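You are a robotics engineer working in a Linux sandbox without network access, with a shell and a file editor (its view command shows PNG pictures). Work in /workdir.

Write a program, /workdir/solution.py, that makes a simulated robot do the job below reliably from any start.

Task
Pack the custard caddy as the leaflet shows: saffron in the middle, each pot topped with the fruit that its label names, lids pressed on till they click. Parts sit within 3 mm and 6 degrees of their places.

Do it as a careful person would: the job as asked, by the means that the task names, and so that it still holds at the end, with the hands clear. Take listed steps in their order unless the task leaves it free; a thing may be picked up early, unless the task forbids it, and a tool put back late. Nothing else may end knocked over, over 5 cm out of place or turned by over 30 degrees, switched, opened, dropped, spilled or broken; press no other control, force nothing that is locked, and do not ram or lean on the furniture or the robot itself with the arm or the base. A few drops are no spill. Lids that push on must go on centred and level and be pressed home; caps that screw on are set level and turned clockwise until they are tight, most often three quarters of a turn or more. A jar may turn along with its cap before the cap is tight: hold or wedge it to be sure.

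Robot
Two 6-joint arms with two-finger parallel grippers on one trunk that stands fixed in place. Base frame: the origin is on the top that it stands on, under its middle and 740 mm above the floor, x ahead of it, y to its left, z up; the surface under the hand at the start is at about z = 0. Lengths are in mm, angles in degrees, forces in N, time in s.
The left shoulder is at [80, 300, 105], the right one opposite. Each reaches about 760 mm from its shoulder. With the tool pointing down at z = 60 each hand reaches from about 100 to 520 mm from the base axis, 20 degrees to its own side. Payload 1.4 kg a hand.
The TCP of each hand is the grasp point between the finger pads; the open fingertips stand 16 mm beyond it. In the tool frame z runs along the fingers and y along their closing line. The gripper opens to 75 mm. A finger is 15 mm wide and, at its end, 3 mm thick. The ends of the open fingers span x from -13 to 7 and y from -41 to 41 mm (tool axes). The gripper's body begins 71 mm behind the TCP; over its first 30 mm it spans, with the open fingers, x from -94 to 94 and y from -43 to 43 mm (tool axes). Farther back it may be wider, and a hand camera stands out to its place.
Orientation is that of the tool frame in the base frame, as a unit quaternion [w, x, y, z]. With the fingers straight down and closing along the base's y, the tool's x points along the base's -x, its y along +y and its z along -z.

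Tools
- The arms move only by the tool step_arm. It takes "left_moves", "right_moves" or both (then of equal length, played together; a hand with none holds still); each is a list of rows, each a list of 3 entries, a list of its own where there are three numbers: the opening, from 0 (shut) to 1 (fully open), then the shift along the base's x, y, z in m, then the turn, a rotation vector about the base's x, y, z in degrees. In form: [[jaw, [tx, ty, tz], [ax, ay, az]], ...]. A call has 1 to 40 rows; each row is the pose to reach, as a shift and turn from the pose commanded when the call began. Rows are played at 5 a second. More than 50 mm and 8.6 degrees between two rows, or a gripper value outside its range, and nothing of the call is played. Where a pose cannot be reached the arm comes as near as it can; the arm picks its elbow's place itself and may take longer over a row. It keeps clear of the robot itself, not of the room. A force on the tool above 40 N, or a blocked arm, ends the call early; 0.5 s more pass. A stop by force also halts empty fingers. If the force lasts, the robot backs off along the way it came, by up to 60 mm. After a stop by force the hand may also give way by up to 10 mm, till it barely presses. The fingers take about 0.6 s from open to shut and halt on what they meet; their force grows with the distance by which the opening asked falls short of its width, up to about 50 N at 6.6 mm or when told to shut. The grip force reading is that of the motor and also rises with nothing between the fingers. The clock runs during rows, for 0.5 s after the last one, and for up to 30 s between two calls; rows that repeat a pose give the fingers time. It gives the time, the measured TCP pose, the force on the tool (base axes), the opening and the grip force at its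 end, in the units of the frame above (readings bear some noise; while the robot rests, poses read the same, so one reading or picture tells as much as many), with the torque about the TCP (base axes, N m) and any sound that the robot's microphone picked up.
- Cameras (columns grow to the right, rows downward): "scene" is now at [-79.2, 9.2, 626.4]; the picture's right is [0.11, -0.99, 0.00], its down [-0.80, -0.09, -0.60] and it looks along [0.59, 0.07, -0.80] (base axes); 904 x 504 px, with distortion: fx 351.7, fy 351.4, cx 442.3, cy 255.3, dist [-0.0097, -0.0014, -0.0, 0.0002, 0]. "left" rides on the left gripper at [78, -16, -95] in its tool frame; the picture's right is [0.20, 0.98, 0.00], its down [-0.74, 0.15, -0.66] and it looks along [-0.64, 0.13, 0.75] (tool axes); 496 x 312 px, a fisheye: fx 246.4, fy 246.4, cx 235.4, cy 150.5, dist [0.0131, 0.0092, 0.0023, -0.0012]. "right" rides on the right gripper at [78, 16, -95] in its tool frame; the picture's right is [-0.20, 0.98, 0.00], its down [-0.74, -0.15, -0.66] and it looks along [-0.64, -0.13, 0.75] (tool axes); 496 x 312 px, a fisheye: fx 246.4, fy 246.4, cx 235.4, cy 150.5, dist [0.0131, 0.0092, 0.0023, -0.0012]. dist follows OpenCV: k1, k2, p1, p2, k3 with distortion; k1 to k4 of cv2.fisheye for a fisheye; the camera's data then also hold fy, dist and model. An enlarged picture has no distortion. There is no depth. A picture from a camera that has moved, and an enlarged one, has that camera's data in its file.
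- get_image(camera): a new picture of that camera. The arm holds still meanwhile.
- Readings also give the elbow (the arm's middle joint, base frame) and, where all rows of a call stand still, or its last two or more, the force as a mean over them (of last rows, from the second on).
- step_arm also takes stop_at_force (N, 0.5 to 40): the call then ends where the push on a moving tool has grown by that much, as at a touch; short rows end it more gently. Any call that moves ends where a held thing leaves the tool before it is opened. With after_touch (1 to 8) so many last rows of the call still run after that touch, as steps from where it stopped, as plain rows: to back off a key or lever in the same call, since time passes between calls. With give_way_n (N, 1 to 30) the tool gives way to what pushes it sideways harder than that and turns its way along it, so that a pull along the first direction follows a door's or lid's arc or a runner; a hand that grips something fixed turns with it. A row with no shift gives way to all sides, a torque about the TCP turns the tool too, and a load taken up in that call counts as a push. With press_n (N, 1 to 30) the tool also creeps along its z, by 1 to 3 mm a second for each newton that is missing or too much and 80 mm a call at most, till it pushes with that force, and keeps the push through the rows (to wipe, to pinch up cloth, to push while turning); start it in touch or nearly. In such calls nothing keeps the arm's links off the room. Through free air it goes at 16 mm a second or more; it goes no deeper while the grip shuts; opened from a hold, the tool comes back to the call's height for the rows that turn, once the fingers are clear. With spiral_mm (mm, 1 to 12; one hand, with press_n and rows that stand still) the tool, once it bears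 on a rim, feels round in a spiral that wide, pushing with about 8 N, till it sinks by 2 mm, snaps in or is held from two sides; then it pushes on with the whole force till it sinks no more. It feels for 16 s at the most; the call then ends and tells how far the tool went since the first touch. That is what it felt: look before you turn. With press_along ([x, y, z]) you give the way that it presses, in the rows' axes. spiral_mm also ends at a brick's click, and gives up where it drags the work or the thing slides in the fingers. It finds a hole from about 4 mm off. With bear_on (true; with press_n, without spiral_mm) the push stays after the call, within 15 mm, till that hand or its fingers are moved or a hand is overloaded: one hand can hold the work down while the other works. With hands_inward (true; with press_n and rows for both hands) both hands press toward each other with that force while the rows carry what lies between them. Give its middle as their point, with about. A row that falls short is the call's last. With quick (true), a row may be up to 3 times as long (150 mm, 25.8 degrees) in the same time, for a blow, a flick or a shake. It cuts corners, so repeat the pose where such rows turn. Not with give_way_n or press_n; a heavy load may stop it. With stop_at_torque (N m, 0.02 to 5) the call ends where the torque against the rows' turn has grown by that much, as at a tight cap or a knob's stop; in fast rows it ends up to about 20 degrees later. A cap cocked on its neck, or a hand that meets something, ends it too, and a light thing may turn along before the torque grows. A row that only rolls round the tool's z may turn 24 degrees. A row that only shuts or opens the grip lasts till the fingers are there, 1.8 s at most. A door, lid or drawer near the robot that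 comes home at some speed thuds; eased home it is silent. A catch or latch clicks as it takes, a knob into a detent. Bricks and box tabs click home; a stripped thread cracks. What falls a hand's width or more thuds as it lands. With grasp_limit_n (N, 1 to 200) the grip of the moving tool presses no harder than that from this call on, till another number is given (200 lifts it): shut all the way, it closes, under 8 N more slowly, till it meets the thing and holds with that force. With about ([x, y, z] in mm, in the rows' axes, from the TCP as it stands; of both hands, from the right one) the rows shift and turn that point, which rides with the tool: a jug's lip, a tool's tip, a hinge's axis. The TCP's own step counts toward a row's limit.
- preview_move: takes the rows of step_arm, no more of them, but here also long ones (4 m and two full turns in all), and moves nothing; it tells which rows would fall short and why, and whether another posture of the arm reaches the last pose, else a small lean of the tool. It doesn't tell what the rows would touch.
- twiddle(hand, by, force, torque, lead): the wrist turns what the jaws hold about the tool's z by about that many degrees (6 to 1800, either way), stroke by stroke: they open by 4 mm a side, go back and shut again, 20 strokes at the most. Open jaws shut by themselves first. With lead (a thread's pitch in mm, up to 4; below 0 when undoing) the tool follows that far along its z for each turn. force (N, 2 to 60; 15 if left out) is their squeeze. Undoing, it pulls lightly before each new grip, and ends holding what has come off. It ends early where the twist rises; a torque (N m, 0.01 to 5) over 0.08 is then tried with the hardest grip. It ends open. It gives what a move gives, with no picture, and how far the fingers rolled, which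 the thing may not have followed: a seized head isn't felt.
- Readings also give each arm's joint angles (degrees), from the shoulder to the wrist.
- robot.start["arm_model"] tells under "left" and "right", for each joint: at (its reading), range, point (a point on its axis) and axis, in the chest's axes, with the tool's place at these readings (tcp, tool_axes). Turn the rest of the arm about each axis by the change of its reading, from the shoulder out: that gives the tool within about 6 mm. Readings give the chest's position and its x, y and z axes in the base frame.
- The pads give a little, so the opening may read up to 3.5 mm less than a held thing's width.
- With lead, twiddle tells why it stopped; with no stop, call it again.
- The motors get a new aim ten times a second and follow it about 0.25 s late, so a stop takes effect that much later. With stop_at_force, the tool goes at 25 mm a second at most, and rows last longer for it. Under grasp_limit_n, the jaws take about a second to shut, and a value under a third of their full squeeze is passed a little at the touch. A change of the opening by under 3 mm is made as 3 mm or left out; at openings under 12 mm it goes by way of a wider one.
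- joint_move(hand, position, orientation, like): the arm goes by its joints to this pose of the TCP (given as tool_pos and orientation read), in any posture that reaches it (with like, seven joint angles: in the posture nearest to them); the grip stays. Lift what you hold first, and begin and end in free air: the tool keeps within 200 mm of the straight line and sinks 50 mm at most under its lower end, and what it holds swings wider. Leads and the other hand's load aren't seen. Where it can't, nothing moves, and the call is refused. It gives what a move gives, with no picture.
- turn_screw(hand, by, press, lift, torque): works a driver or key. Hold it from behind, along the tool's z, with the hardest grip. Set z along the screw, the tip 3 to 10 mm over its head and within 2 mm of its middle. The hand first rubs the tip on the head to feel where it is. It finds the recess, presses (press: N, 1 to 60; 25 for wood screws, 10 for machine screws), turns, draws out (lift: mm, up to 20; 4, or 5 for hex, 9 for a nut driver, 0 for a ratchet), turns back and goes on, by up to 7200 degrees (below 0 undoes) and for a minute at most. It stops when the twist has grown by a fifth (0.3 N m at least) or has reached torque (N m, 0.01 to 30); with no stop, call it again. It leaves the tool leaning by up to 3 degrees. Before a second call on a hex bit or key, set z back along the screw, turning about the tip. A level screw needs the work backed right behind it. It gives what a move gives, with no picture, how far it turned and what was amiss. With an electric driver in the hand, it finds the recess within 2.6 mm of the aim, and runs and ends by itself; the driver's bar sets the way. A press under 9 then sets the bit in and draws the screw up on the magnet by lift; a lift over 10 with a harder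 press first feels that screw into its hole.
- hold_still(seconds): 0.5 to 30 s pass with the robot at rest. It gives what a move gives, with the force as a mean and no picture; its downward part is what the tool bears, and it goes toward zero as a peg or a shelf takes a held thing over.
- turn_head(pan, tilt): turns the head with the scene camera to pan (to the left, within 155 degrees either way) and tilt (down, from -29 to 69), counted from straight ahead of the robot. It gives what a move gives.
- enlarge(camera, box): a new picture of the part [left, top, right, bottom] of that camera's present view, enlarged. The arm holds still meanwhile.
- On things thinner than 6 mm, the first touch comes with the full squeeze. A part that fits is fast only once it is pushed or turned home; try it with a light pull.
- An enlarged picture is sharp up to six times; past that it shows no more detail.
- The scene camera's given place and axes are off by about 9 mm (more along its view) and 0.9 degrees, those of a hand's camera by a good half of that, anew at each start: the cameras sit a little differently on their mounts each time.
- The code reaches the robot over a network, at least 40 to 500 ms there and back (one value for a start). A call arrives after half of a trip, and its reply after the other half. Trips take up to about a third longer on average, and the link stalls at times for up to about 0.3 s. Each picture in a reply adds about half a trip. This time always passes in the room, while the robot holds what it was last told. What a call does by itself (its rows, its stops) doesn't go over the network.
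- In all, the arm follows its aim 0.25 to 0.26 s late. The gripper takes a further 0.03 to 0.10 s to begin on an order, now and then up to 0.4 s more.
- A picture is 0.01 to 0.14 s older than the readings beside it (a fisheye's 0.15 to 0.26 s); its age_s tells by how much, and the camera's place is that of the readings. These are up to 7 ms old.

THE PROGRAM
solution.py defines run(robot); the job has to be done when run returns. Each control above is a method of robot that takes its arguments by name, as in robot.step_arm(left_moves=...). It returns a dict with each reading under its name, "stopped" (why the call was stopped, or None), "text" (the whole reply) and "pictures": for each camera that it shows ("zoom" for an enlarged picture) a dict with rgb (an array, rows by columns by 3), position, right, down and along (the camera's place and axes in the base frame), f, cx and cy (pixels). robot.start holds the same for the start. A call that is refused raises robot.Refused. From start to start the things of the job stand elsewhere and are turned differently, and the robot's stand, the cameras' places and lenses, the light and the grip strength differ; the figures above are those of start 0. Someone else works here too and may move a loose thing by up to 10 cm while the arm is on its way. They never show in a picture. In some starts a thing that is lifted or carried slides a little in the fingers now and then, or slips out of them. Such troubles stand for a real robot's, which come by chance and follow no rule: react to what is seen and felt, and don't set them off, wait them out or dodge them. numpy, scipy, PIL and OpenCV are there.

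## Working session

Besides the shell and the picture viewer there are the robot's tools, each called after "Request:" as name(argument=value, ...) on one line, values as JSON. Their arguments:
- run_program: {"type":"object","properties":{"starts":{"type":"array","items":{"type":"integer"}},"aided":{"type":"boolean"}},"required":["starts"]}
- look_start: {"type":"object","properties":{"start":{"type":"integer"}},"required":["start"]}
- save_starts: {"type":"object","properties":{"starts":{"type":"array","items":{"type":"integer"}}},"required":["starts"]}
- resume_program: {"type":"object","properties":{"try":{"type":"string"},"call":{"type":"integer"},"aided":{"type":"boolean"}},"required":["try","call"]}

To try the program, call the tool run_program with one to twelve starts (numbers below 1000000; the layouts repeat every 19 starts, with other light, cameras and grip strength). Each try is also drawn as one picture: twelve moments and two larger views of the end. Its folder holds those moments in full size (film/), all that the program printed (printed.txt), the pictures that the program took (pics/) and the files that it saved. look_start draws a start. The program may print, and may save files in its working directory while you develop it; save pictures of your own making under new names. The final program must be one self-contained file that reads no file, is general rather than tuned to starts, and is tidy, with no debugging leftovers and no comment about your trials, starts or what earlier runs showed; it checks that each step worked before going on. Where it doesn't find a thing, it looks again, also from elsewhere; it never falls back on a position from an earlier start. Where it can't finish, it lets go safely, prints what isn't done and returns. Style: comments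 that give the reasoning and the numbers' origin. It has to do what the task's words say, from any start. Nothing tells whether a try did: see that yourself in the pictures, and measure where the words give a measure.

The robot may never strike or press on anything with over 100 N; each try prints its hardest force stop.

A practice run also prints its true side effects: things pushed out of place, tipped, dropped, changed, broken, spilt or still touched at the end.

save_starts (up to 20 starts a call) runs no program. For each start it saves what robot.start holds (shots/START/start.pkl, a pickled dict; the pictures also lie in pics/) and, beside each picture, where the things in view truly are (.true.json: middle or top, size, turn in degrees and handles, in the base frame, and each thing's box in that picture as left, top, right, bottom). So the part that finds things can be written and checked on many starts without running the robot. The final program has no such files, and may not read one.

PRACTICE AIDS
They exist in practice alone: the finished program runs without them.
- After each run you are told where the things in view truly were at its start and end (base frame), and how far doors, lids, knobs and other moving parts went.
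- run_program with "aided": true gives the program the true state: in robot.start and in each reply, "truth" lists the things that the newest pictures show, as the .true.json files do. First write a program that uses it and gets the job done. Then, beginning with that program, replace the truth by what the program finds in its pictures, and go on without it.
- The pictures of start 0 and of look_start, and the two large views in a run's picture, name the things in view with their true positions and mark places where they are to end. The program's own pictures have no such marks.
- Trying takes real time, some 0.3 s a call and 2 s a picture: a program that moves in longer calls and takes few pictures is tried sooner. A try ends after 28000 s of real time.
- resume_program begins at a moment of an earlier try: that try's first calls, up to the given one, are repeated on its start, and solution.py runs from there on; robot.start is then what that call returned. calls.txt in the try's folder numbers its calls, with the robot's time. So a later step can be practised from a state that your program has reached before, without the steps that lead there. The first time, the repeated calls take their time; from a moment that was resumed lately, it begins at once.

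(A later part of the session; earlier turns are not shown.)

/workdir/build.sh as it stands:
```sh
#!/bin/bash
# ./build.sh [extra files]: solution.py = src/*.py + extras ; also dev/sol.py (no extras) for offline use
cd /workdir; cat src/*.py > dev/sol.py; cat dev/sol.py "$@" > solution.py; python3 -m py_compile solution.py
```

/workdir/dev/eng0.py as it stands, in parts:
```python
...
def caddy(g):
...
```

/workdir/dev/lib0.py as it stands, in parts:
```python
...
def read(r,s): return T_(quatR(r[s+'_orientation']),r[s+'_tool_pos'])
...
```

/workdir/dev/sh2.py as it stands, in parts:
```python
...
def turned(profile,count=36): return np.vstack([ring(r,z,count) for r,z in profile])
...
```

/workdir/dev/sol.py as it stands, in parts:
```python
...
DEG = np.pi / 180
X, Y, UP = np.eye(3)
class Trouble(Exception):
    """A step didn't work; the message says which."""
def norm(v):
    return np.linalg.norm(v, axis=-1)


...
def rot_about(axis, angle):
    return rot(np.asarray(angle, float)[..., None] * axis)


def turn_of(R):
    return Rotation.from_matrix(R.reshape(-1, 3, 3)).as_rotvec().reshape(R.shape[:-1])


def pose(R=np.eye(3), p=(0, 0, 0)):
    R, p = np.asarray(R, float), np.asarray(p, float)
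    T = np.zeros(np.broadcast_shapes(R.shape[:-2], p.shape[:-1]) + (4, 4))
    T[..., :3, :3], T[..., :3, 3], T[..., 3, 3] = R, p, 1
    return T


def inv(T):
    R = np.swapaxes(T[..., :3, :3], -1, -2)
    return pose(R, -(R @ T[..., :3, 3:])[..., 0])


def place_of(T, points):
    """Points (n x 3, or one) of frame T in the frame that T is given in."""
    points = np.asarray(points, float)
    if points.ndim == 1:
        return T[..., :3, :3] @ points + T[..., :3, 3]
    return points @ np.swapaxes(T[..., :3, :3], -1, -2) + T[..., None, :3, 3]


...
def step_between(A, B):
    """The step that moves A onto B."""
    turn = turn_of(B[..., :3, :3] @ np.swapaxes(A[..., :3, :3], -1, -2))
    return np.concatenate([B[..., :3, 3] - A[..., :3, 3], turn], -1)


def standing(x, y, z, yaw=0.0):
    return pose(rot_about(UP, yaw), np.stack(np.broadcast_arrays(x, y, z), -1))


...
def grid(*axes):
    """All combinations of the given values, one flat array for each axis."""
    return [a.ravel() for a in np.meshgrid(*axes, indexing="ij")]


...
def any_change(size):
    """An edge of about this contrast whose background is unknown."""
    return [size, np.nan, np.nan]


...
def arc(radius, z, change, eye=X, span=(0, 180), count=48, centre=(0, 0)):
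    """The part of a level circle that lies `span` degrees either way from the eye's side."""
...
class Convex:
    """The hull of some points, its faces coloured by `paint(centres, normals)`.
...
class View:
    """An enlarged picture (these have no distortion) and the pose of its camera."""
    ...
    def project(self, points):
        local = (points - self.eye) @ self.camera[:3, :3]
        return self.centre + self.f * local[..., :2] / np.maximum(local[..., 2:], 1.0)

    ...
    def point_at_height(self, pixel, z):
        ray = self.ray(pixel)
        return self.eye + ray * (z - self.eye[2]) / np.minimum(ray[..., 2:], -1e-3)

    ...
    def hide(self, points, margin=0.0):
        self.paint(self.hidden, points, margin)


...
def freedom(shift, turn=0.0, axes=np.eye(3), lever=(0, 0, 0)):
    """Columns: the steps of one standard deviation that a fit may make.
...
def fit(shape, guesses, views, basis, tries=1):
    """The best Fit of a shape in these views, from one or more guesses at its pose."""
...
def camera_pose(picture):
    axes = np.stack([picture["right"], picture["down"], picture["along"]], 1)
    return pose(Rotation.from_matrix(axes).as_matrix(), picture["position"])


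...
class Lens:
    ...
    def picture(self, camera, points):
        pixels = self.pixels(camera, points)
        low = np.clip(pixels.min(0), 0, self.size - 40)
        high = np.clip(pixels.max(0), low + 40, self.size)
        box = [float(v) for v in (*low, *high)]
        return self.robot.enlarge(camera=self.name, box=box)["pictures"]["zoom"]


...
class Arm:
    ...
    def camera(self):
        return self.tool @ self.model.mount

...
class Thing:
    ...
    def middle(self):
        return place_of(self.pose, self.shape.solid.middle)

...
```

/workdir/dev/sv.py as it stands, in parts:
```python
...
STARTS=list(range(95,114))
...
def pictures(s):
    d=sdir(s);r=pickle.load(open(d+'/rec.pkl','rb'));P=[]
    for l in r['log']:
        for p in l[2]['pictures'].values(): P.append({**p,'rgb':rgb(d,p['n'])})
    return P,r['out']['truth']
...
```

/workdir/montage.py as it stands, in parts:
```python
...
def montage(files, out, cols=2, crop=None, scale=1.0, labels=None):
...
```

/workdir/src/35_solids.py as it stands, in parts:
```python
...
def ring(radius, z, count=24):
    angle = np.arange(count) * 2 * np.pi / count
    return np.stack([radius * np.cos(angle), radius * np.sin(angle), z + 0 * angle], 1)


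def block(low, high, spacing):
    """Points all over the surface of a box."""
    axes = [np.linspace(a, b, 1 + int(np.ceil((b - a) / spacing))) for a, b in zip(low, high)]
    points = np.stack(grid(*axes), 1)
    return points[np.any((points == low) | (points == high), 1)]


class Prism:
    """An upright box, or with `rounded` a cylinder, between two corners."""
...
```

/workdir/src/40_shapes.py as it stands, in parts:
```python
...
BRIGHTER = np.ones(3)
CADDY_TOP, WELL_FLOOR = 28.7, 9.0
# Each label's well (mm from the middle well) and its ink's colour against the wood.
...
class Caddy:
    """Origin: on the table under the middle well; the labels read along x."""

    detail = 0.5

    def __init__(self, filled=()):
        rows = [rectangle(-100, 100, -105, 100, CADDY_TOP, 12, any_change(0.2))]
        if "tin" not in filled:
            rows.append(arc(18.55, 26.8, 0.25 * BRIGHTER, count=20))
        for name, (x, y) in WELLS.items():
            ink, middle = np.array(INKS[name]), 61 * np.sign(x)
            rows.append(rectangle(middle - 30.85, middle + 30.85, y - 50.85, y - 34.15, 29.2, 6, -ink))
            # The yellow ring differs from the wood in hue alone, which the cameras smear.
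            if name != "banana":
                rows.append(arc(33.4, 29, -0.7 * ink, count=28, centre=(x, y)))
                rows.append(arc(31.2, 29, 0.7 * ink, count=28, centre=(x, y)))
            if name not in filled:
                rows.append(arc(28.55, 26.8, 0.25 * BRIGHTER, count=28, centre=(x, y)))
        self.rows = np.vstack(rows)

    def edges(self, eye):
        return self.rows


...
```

View /workdir/tmp/m0.png

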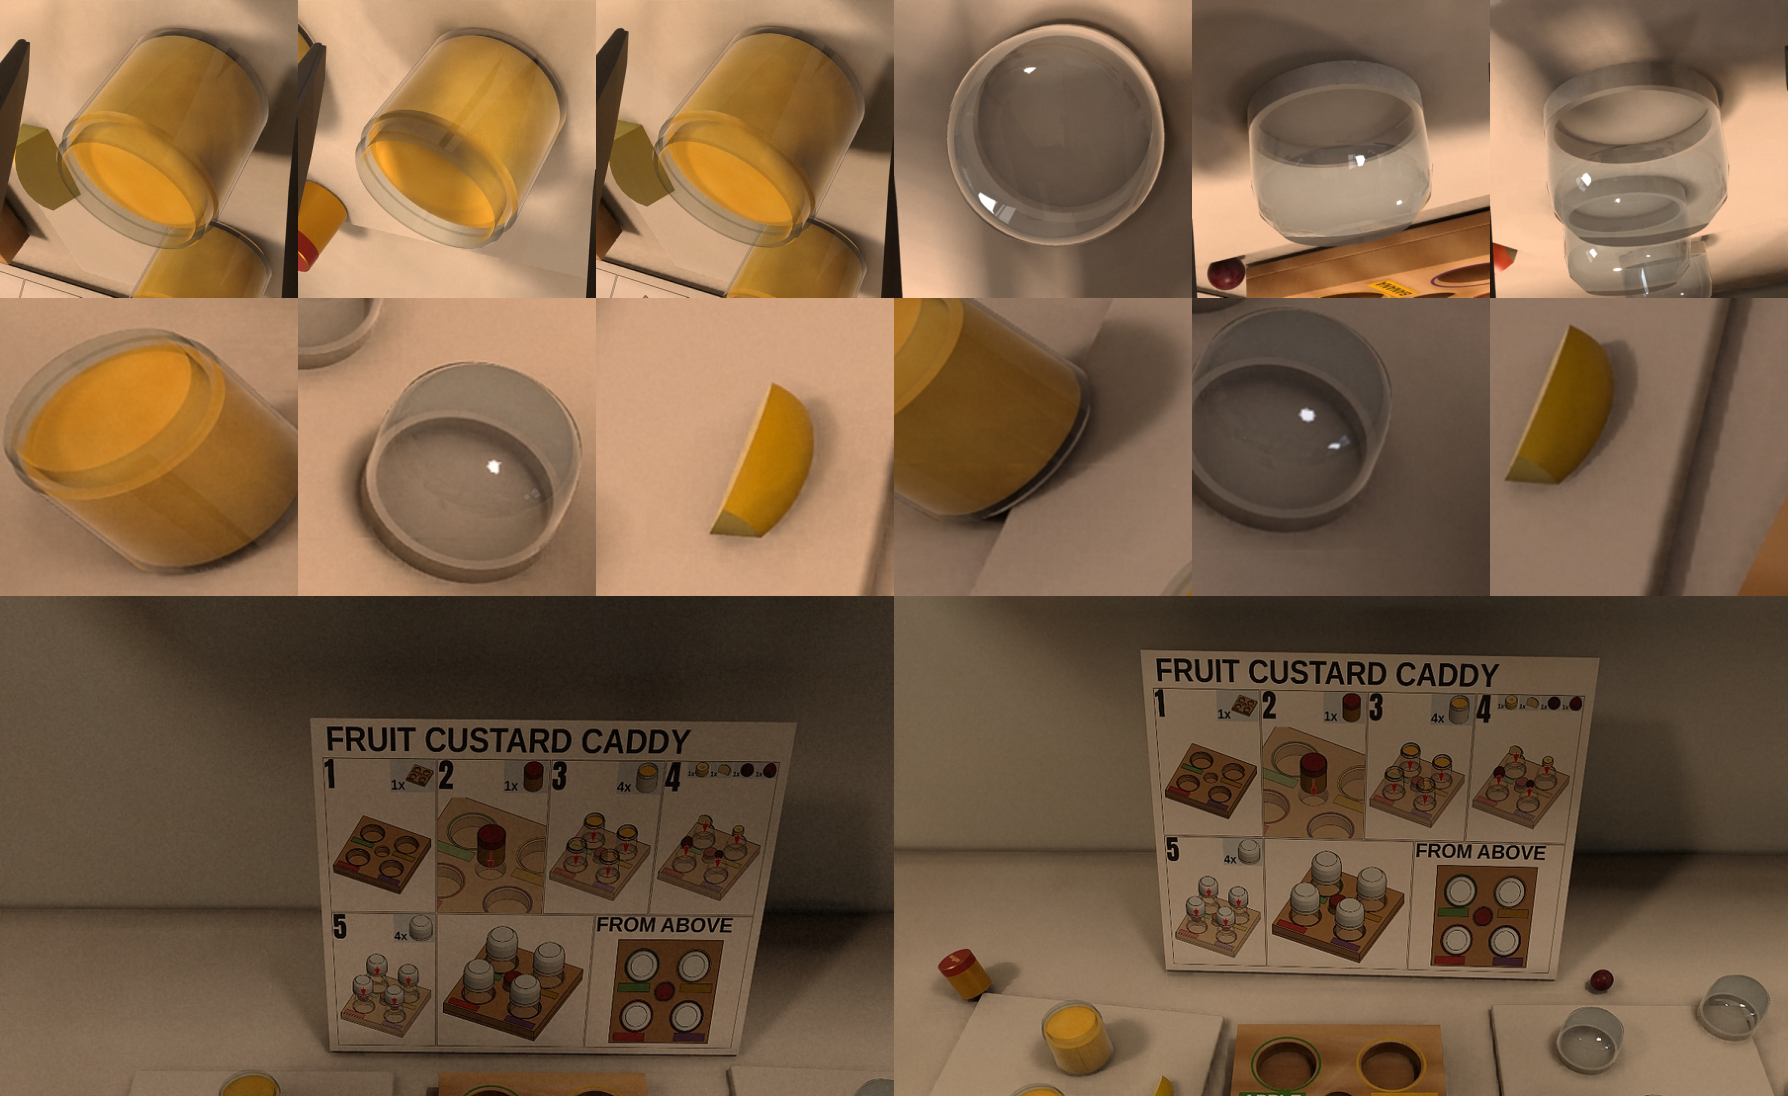

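```bash
cd /workdir && python3 - <<'E'
s=open('src/40_shapes.py').read()
s=s.replace('''    detail = 0.5

    def __init__(self, filled=()):''','''    name, detail, solid = "caddy", 0.5, Prism((-100, -105, 0), (100, 100, CADDY_TOP))

    def __init__(self, filled=()):''')
s+='''

class Board:
    name, detail, solid = "board", 1.0, Prism((-130, -120, 0), (130, 120, 10))


class Leaflet:
    """Origin: the middle of its foot, z running up the card, which leans back."""

    name, lean, solid = "leaflet", 17 * DEG, Prism((0, -215, 0), (12, 215, 300))


class Part:
    """A loose thing. Origin: the middle of its underside when it sits as in the caddy.

    `rests` are the attitudes in which it can lie on a flat top. `spins` is true of a part that
    looks the same at any turn about its z.
    """

    def __init__(self, name, hull, rests, spins=False, detail=0.25):
        self.name, self.hull, self.spins, self.detail = name, hull, spins, detail
        self.rests = np.concatenate([np.reshape(R, (-1, 3, 3)) for R in rests])
        self.solid = Prism(hull.cloud.min(0), hull.cloud.max(0), rounded=name not in ("apple", "lemon"))

    def edges(self, eye):
        return self.hull.edges(eye)


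class Pot(Part):
    """The clear wall hardly shows: the edges are the custard's, and the rim's two sides."""

    CUSTARD = Convex(turned((26.7, 4.3), (26.7, CUSTARD_TOP)), lambda c, n: np.where(
        n[:, 2:] > 0.9, (0.15, 0.0, -0.9), (0.1, -0.05, -0.5)), 56)

    def edges(self, eye):
        return np.vstack([self.CUSTARD.edges(eye), arc(26.7, CUSTARD_TOP, (-0.17, -0.1, 0.06), eye, (0, 70), 40),
                          arc(24.6, 52.9, (-0.27, -0.2, 0.03), eye, (0, 75), 40),
                          arc(25.4, 52.9, any_change(0.25), eye, (95, 180), 40),
                          arc(28.1, 45.3, any_change(0.2), eye, (0, 80), 30)])


class Lid(Part):
    """A clear dome; the top of its thick skirt shows through it as a bright ring."""

    def edges(self, eye):
        return np.vstack([self.hull.edges(eye), arc(26.6, 8.1, 0.25 * BRIGHTER, count=56),
                          arc(29.55, 8.1, -0.17 * BRIGHTER, count=40)])


def yaws(count, R=np.eye(3), span=360):
    return rot_about(UP, np.arange(count) * span * DEG / count) @ R


def wedge(radius, angle, half_length, long_radius, skin, flesh):
    """A piece of an ellipsoid with cut ends. It lies on a cut face, its skin toward +y."""
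    x, swing = grid(np.linspace(-half_length, half_length, 13), np.linspace(0, angle, 9))
    r = radius * np.sqrt(1 - (x / long_radius) ** 2)
    cloud = np.vstack([np.stack([x, r * np.cos(swing), r * np.sin(swing)], 1), [-half_length * X, half_length * X]])
    cuts = np.array([X, -X, -UP, [0, -np.sin(angle), np.cos(angle)]])
    return Convex(cloud - Y * radius / 2,
                  lambda c, n: np.where((n @ cuts.T).max(1, keepdims=True) > 0.999, flesh, skin), 80)


def berry():
    """The strawberry's radius is a cubic in the direction; its tip points along +x."""
    x, y, z = BALL.T
    radius = (14.49 - 0.09 * x - 0.23 * y - 0.35 * z + 0.59 * x * y - 0.14 * x * z - 0.5 * y * z
              + x * x * (0.86 + 0.64 * x - 1.1 * y + 0.54 * z) - 1.76 * x * y * z
              + y * y * (1.16 - 1.83 * x + 1.39 * y + 0.74 * z))
    return BALL * radius[:, None] + 14.5 * UP


BALL = turned(*[(np.sin(a), np.cos(a)) for a in np.linspace(0.01, np.pi - 0.01, 15)], count=28)
UPRIGHT, ON_SIDE, UPSIDE_DOWN = rot_about(X, np.array([0, 90, 180]) * DEG)
POT = Pot("pot", Convex(turned((28.1, 0), (28.1, 45.3), (25.4, 53)), lambda c, n: (0.1, -0.05, -0.8), 40),
          [UPRIGHT, yaws(12, ON_SIDE), UPSIDE_DOWN], spins=True)
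LID = Lid("lid", Convex(turned((29.55, 0), (29.44, 25), (26.8, 33), (23.5, 39), (20.6, 42.1)),
                        lambda c, n: any_change(-0.2), 40), [UPRIGHT, yaws(12, ON_SIDE), UPSIDE_DOWN], spins=True)
TIN = Part("tin", Convex(turned((17.4, 0), (18.05, 29.6), (18.03, 38.4)), lambda c, n: np.where(
    c[:, 2:] > 29.6, (-0.5, -1.5, -1.6), (-0.05, -0.35, -1.4)), 90),
    [UPRIGHT, yaws(12, ON_SIDE), UPSIDE_DOWN], spins=True)
BANANA = Part("banana", Convex(turned((12.9, 0), (14.4, 2), (14.4, 14.3), (12.9, 16.3)), lambda c, n: np.where(
    abs(n[:, 2:]) > 0.99, (0.05, -0.05, -0.45), (-0.2, -0.27, -0.7)), 70),
    [UPRIGHT, yaws(6, ON_SIDE, 180)], spins=True)
GRAPE = Part("grape", Convex(BALL * (12.2, 11.1, 11) + 11 * UP, lambda c, n: (-0.7, -1.0, -0.9), 50),
             [yaws(3, span=180)])
STRAWBERRY = Part("strawberry", Convex(berry(), lambda c, n: (-0.8, -1.7, -1.6), 70), [yaws(8)], detail=0.4)
APPLE = Part("apple", wedge(23.8, 64.5 * DEG, 17.9, 24.6, (-0.15, -0.8, -1.2), (-0.2, -0.25, -0.6)), [yaws(12)])
LEMON = Part("lemon", wedge(24, 58 * DEG, 25, 31, (-0.15, -0.25, -1.5), (-0.3, -0.3, -0.8)), [yaws(12)])
'''
s=s.replace("CADDY_TOP, WELL_FLOOR = 28.7, 9.0","CADDY_TOP, WELL_FLOOR, CUSTARD_TOP = 28.7, 9.0, 42.4")
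open('src/40_shapes.py','w').write(s)
s=open('src/35_solids.py').read()
s=s.replace('''def block(low''','''def turned(*profile, count=48):
    """Points on a body of revolution, from (radius, z) pairs."""
    return np.vstack([ring(radius, z, count) for radius, z in profile])


def block(low''')
open('src/35_solids.py','w').write(s)
E
cat > src/70_survey.py <<'E'


# ---------------------------------------------------------------------------
# Finding everything with the scene camera. Its enlarged pictures are redrawn as
# one view straight down from the same eye, in which the table has one scale.
# ---------------------------------------------------------------------------

# The stretch of table that the arms can reach, and a little more (far left and near right).
TABLE = np.array([[630.0, 630, 0], [90, -630, 0]])
MAP_SCALE = 1.5
LOOKING_DOWN = np.stack([-Y, -X, -UP], 1)


def top_view(pictures, camera):
    eye = camera[:3, 3]
    cx, cy = MAP_SCALE * (TABLE[0] - eye)[1::-1]
    size = tuple(int(v) for v in MAP_SCALE * (TABLE[0] - TABLE[1])[1::-1])
    top = np.array([[MAP_SCALE * eye[2], 0, cx], [0, MAP_SCALE * eye[2], cy], [0, 0, 1]])
    rgb = np.zeros((size[1], size[0], 3), np.uint8)
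    for p in pictures:
        lens = np.array([[p["f"], 0, p["cx"]], [0, p["f"], p["cy"]], [0, 0, 1]])
        cv2.warpPerspective(np.asarray(p["rgb"]), top @ LOOKING_DOWN.T @ camera[:3, :3] @ np.linalg.inv(lens),
                            size, rgb, borderMode=cv2.BORDER_TRANSPARENT)
    view = View({"rgb": rgb, "f": top[0, 0], "cx": cx, "cy": cy}, pose(LOOKING_DOWN, eye))
    view.hidden[rgb.max(2) == 0] = 1
    return view


def tints(view, blur=1.5):
    """How much redder and how much yellower than the table each pixel is."""
    log = view.log(blur)
    tint = log[..., :2] - log[..., 1:]
    return tint - np.median(tint[view.hidden == 0][::7], 0)


def disc(radius):
    return cv2.getStructuringElement(cv2.MORPH_ELLIPSE, (2 * int(radius) + 1,) * 2)


def coloured(view):
    """Shadows reach a tint of 0.15; the palest things have 0.3 of red or 0.35 of yellow."""
    tint = tints(view)
    return (((tint[..., 0] > 0.17) | (tint[..., 1] > 0.24)) & (view.hidden == 0)).astype(np.uint8)


def caddy_guesses(view):
    """The four ways in which the caddy could fill the largest solid patch of colour."""
    mask = cv2.morphologyEx(coloured(view), cv2.MORPH_CLOSE, disc(4))
    depth = cv2.distanceTransform(np.pad(mask, 1), cv2.DIST_L2, 5)[1:-1, 1:-1]
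    if depth.max() < 70 * MAP_SCALE:
        raise Trouble("the caddy isn't in view")
    # The patch's core is free of the smaller things that touch it in the picture.
    count, labels = cv2.connectedComponents((depth > 0.55 * depth.max()).astype(np.uint8))
    pixels = np.argwhere(labels == labels.flat[np.argmax(depth)])[:, ::-1]
    centre, _, angle = cv2.minAreaRect(view.point_at_height(pixels, 0.7 * CADDY_TOP)[:, :2].astype(np.float32))
    return standing(*centre, 0, (angle + np.arange(4) * 90) * DEG)


def straight_edges(view, z, yaw_range):
    """For each yaw: a frame, and maps of the edges along its y and along its x at height z.

    A map's cell [i, j] lies at (2 i, 2 j) mm in the frame.
    """
    grey = view.log(1.5).mean(2)
    plain = 1 - cv2.dilate(coloured(view) | view.hidden, disc(5)).astype(np.float32)
    cells = np.stack(np.meshgrid(np.arange(0.0, 700, 2), np.arange(0.0, 1300, 2), 0.0, indexing="ij"), -1)[:, :, 0]
    for yaw in yaw_range:
        frame = standing(*TABLE.mean(0)[:2], z, yaw) @ pose(p=(-350, -650, 0))
        at = view.project(place_of(frame, cells)).astype(np.float32)
        level, free = (cv2.remap(m, at, None, cv2.INTER_LINEAR) for m in (grey, plain))
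        # Sharp lines count, soft shadows and grain don't: bends of the brightness, averaged along them.
        yield frame, *(free * np.tanh(abs(cv2.blur(cv2.Sobel(level, -1, *order, ksize=1), run)) / 0.04)
                       for order, run in (((0, 2), (7, 1)), ((2, 0), (1, 7))))


def find_leaflet(view, caddy):
    """The card's foot is the longest straight line behind the caddy."""
    best = (0.0, None)
    for frame, lines, _ in straight_edges(view, 0, np.arange(-14, 14.1, 0.7) * DEG):
        lines = cv2.blur(lines, (int(Leaflet.solid.half[1]), 1), borderType=cv2.BORDER_CONSTANT)
        lines[:int(place_of(inv(frame), caddy[:3, 3])[0] + 110) // 2] = 0
        i, j = np.unravel_index(np.argmax(lines), lines.shape)
        if lines[i, j] > best[0]:
            best = lines[i, j], frame @ pose(rot_about(Y, Leaflet.lean), (2 * i, 2 * j, 0))
    return [Thing(Leaflet, best[1])] if best[0] > 0.4 else []


def find_boards(view):
    """The boards are as white as the table; their four sides are sought together."""
    long, short = (int(h) for h in Board.solid.half[:2])
    found = []
    for frame, along_y, along_x in straight_edges(view, 7, np.arange(-16, 16.1, 1) * DEG):
        along_y, along_x = cv2.dilate(along_y, np.ones((3, 1))), cv2.dilate(along_x, np.ones((1, 3)))
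        along_y, along_x = cv2.blur(along_y, (long, 1)), cv2.blur(along_x, (1, short))
        total = sum(np.roll(along_y, k * short // 2, 0) + np.roll(along_x, k * long // 2, 1) for k in (-1, 1)) / 4
        for _ in range(2):
            i, j = np.unravel_index(np.argmax(total), total.shape)
            found.append((total[i, j], frame @ standing(2 * i, 2 * j, -7, 90 * DEG)))
            total[:, max(j - long, 0):j + long] = 0
    boards = []
    for score, T in sorted(found, key=lambda f: -f[0]):
        if score > 0.3 and len(boards) < 2 and all(norm(b.middle - T[:3, 3]) > 240 for b in boards):
            boards.append(Thing(Board, T))
            boards[-1].score = score
    return boards
E
./build.sh && cat > dev/sv2.py <<'E'
from sv import *
def tcaddy(tr):
    c=[t for t in tr if t['name']=='custard caddy'][0];return standing(*c['centre'][:2],0,c['yaw']*DEG)@pose(p=(0,2.5,0))
def prep(s):
    P,tr=pictures(s);cam=camera_pose(P[0]);v=top_view(P[3:11],cam);G=caddy_guesses(v)
    f=fit(Caddy(),G,[v],freedom((6,6,4),(.5,.5,3)),tries=2);C=f.pose;z=View(P[12],cam)
    g=fit(Caddy(),C,[z],freedom(4,1));Ct=tcaddy(tr)
    cam=Ct@inv(g.pose)@cam
    return top_view(P[3:11],cam),Ct,tr,(f.score,g.score,step_between(Ct,g.pose))
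if __name__=='__main__':
  ims=[]
  for s in STARTS:
    t0=time.time();v,C,tr,info=prep(s);t1=time.time();L=find_leaflet(v,C);t2=time.time()
    for l in L: v.hide(l.cloud,6)
    B=find_boards(v);t3=time.time()
    tb=[t for t in tr if 'board' in t['name']]
    print(s,'%.2f %.2f'%info[:2],info[2][:3].round(),(info[2][3:]/DEG).round(1),[(l.pose[:2,3].round(),round(turn_of(l.pose[:3,:3])[2]/DEG)) for l in L],[round(float(b.score),2) for b in B],
      [min([np.r_[b.middle[:2]-t['centre'][:2],(turn_of(b.pose[:3,:3])[2]/DEG-t['yaw']+90)%180-90].round().tolist() for b in B],key=norm) for t in tb],'%.1f %.1f %.1f'%(t1-t0,t2-t1,t3-t2))
    im=np.clip(v.rgb[...,::-1]*(170/np.median(v.rgb,(0,1))[::-1]),0,255).astype(np.uint8)
    for t in L+B: cv2.polylines(im,[cv2.convexHull(v.project(t.cloud).astype(np.int32))],True,(0,0,255),2)
    ims.append(cv2.resize(im,None,fx=.25,fy=.25,interpolation=cv2.INTER_AREA))
  montage(ims,'../tmp/m0.png',4)
E
cd dev && python3 sv2.py
```

```text
95 0.94 0.94 [ 3. 11. -5.] [-0.1  0.8 -0.1] [(array([ 630., -414.]), 0)] [0.97, 0.83] [[-1.0, -3.0, 1.0], [1.0, 4.0, 0.0]] 1.2 0.7 0.6
96 0.95 0.94 [ 1. 10.  3.] [ 0.3 -0.1 -0.2] [(array([630., 170.]), 0)] [0.96, 0.81] [[3.0, 0.0, 0.0], [1.0, 2.0, -1.0]] 0.9 0.7 0.6
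97 0.93 0.94 [-2. 13. -4.] [ 0.6 -0.  -0.3] [(array([ 630., -414.]), 0)] [0.92, 0.89] [[3.0, 1.0, -1.0], [-1.0, 1.0, 1.0]] 0.9 0.7 0.6
98 0.94 0.94 [19.  4.  4.] [ 0.8 -0.4 -1. ] [(array([ 630., -414.]), 0)] [0.95, 0.8] [[-2.0, 3.0, -1.0], [6.0, 5.0, -1.0]] 1.0 0.9 0.7
99 0.93 0.93 [-6. -0. -9.] [ 0.2  0.4 -0.5] [(array([630., 340.]), 0)] [0.94, 0.77] [[0.0, 3.0, 1.0], [0.0, 1.0, 1.0]] 1.0 0.7 0.6
100 0.96 0.95 [13. -1.  2.] [ 0.2 -0.1 -0.7] [(array([630., 328.]), 0)] [0.95, 0.8] [[2.0, -2.0, 0.0], [2.0, 1.0, 0.0]] 1.0 0.7 0.8
101 0.93 0.93 [-6. -6.  3.] [-0.3  0.5 -0.9] [(array([ 630., -414.]), 0)] [0.92, 0.87] [[0.0, 1.0, 0.0]] 1.0 0.8 0.6Traceback (most recent call last):
  File "/workdir/dev/sv2.py", line 13, in <module>
    t0=time.time();v,C,tr,info=prep(s);t1=time.time();L=find_leaflet(v,C);t2=time.time()
                               ~~~~^^^
  File "/workdir/dev/sv2.py", line 5, in prep
    P,tr=pictures(s);cam=camera_pose(P[0]);v=top_view(P[3:11],cam);G=caddy_guesses(v)
                                                                     ~~~~~~~~~~~~~^^^
  File "/workdir/dev/sol.py", line 999, in caddy_guesses
    raise Trouble("the caddy isn't in view")
sol.Trouble: the caddy isn't in view
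```

```bash
cd /workdir && python3 - <<'E'
s=open('src/70_survey.py').read()
s=s.replace('''    mask = cv2.morphologyEx(coloured(view), cv2.MORPH_CLOSE, disc(4))
    depth = cv2.distanceTransform(np.pad(mask, 1), cv2.DIST_L2, 5)[1:-1, 1:-1]
''','''    # The median closes the gaps that the lettering leaves.
    mask = cv2.medianBlur(coloured(view), 41)
    depth = cv2.distanceTransform(np.pad(mask, 1), cv2.DIST_L2, 5)[1:-1, 1:-1]
''')
s=s.replace('''        level, free = (cv2.remap(m, at, None, cv2.INTER_LINEAR) for m in (grey, plain))
''','''        level = cv2.remap(grey, at, None, cv2.INTER_LINEAR, borderMode=cv2.BORDER_REPLICATE)
        free = cv2.remap(plain, at, None, cv2.INTER_LINEAR)
''')
open('src/70_survey.py','w').write(s)
E
./build.sh; cd dev; python3 sv2.py
```

```text
95 0.94 0.94 [ 3. 11. -5.] [-0.1  0.8 -0.1] [(array([528.,   0.]), 1)] [0.97, 0.83] [[-1.0, -3.0, 1.0], [1.0, 4.0, 0.0]] 1.3 0.7 0.6
96 0.95 0.94 [ 1. 10.  3.] [ 0.3 -0.1 -0.2] [(array([469., -95.]), -1)] [0.96, 0.81] [[-1.0, 0.0, 0.0], [1.0, 2.0, -1.0]] 1.0 0.7 0.7
97 0.93 0.94 [-2. 13. -4.] [ 0.6 -0.  -0.3] [(array([512.,  38.]), 1)] [0.92, 0.89] [[3.0, 1.0, -1.0], [-1.0, 1.0, 1.0]] 1.0 0.8 0.6
98 0.94 0.94 [19.  4.  4.] [ 0.8 -0.4 -1. ] [(array([530.,  24.]), 1)] [0.95, 0.8] [[-2.0, 3.0, -1.0], [6.0, 5.0, -1.0]] 0.9 0.7 0.7
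99 0.93 0.93 [-6. -0. -9.] [ 0.2  0.4 -0.5] [(array([537., -68.]), 1)] [0.94, 0.77] [[0.0, 3.0, 1.0], [0.0, 1.0, 1.0]] 0.9 0.7 0.6
100 0.96 0.95 [13. -1.  2.] [ 0.2 -0.1 -0.7] [(array([538., -74.]), 0)] [0.95, 0.8] [[2.0, -2.0, 0.0], [2.0, 1.0, 0.0]] 1.0 0.7 0.6
101 0.93 0.93 [-6. -6.  3.] [-0.3  0.5 -0.9] [(array([524., 168.]), -2)] [0.92, 0.87] [[0.0, 1.0, 0.0]] 1.2 0.7 0.6
102 0.94 0.94 [-14.   6.  -5.] [ 0.3  0.7 -0.3] [(array([475.,  51.]), 1)] [0.98, 0.83] [[-4.0, -1.0, 0.0]] 0.9 0.7 0.7
103 0.95 0.95 [-1. -6.  5.] [-0.7 -0.  -1. ] [(array([523., -36.]), -2)] [0.97, 0.8] [[2.0, 1.0, -1.0], [-1.0, -0.0, 1.0]] 1.0 0.7 0.6
104 0.94 0.94 [-10. -10.  -4.] [ 0.   0.6 -0.2] [(array([540., -11.]), -2)] [0.92, 0.85] [[0.0, -3.0, 0.0], [2.0, 2.0, -1.0]] 0.9 0.7 0.6
105 0.94 0.94 [ -4.  -0. -12.] [0.2 0.9 0.7] [(array([531., 120.]), 1)] [0.93, 0.83] [[1.0, 2.0, -1.0]] 1.0 0.7 0.6
106 0.92 0.93 [-21.   5.  12.] [0.1 0.6 0.8] [(array([533., -38.]), 1)] [0.95, 0.84] [[1.0, 1.0, 1.0], [1.0, 1.0, -1.0]] 1.0 0.7 0.5
107 0.94 0.94 [ 3. 20. 19.] [ 0.5 -0.6 -0.1] [(array([534., 116.]), 2)] [0.95, 0.77] [[4.0, -3.0, 0.0]] 0.9 0.7 0.8
108 0.94 0.94 [ 10. -14. -12.] [-0.7  0.1 -1.5] [(array([536.,   8.]), -1)] [0.96, 0.88] [[3.0, -1.0, 1.0], [1.0, 2.0, -1.0]] 1.1 0.7 0.7
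109 0.91 0.93 [-3. -1. 16.] [ 0.5 -0.2 -0.6] [(array([532.,   8.]), -2)] [0.97, 0.94] [[0.0, -1.0, 0.0], [0.0, 1.0, 0.0]] 1.1 0.8 0.6
110 0.94 0.94 [ -3. -24.  -7.] [-0.4 -0.  -1.3] [(array([518., -12.]), 1)] [0.98, 0.89] [[0.0, -1.0, 0.0], [1.0, -1.0, -1.0]] 1.0 0.7 0.6
111 0.96 0.96 [-7. -1.  4.] [ 0.2  0.3 -0.9] [(array([ 527., -108.]), -1)] [0.94, 0.88] [[6.0, 1.0, 0.0], [-2.0, 1.0, 1.0]] 0.9 0.7 0.6
112 0.94 0.94 [ 9. 16.  5.] [ 0.8 -0.6  0.1] [(array([480.,   1.]), 1)] [0.97, 0.82] [[1.0, 0.0, 1.0], [1.0, 2.0, -1.0]] 0.9 0.7 0.7
113 0.94 0.94 [ 17.  -2. -15.] [-0.1 -0.6  0.1] [(array([481.,  71.]), -1)] [0.92, 0.87] [[0.0, -1.0, 0.0]] 1.0 0.8 0.6
```

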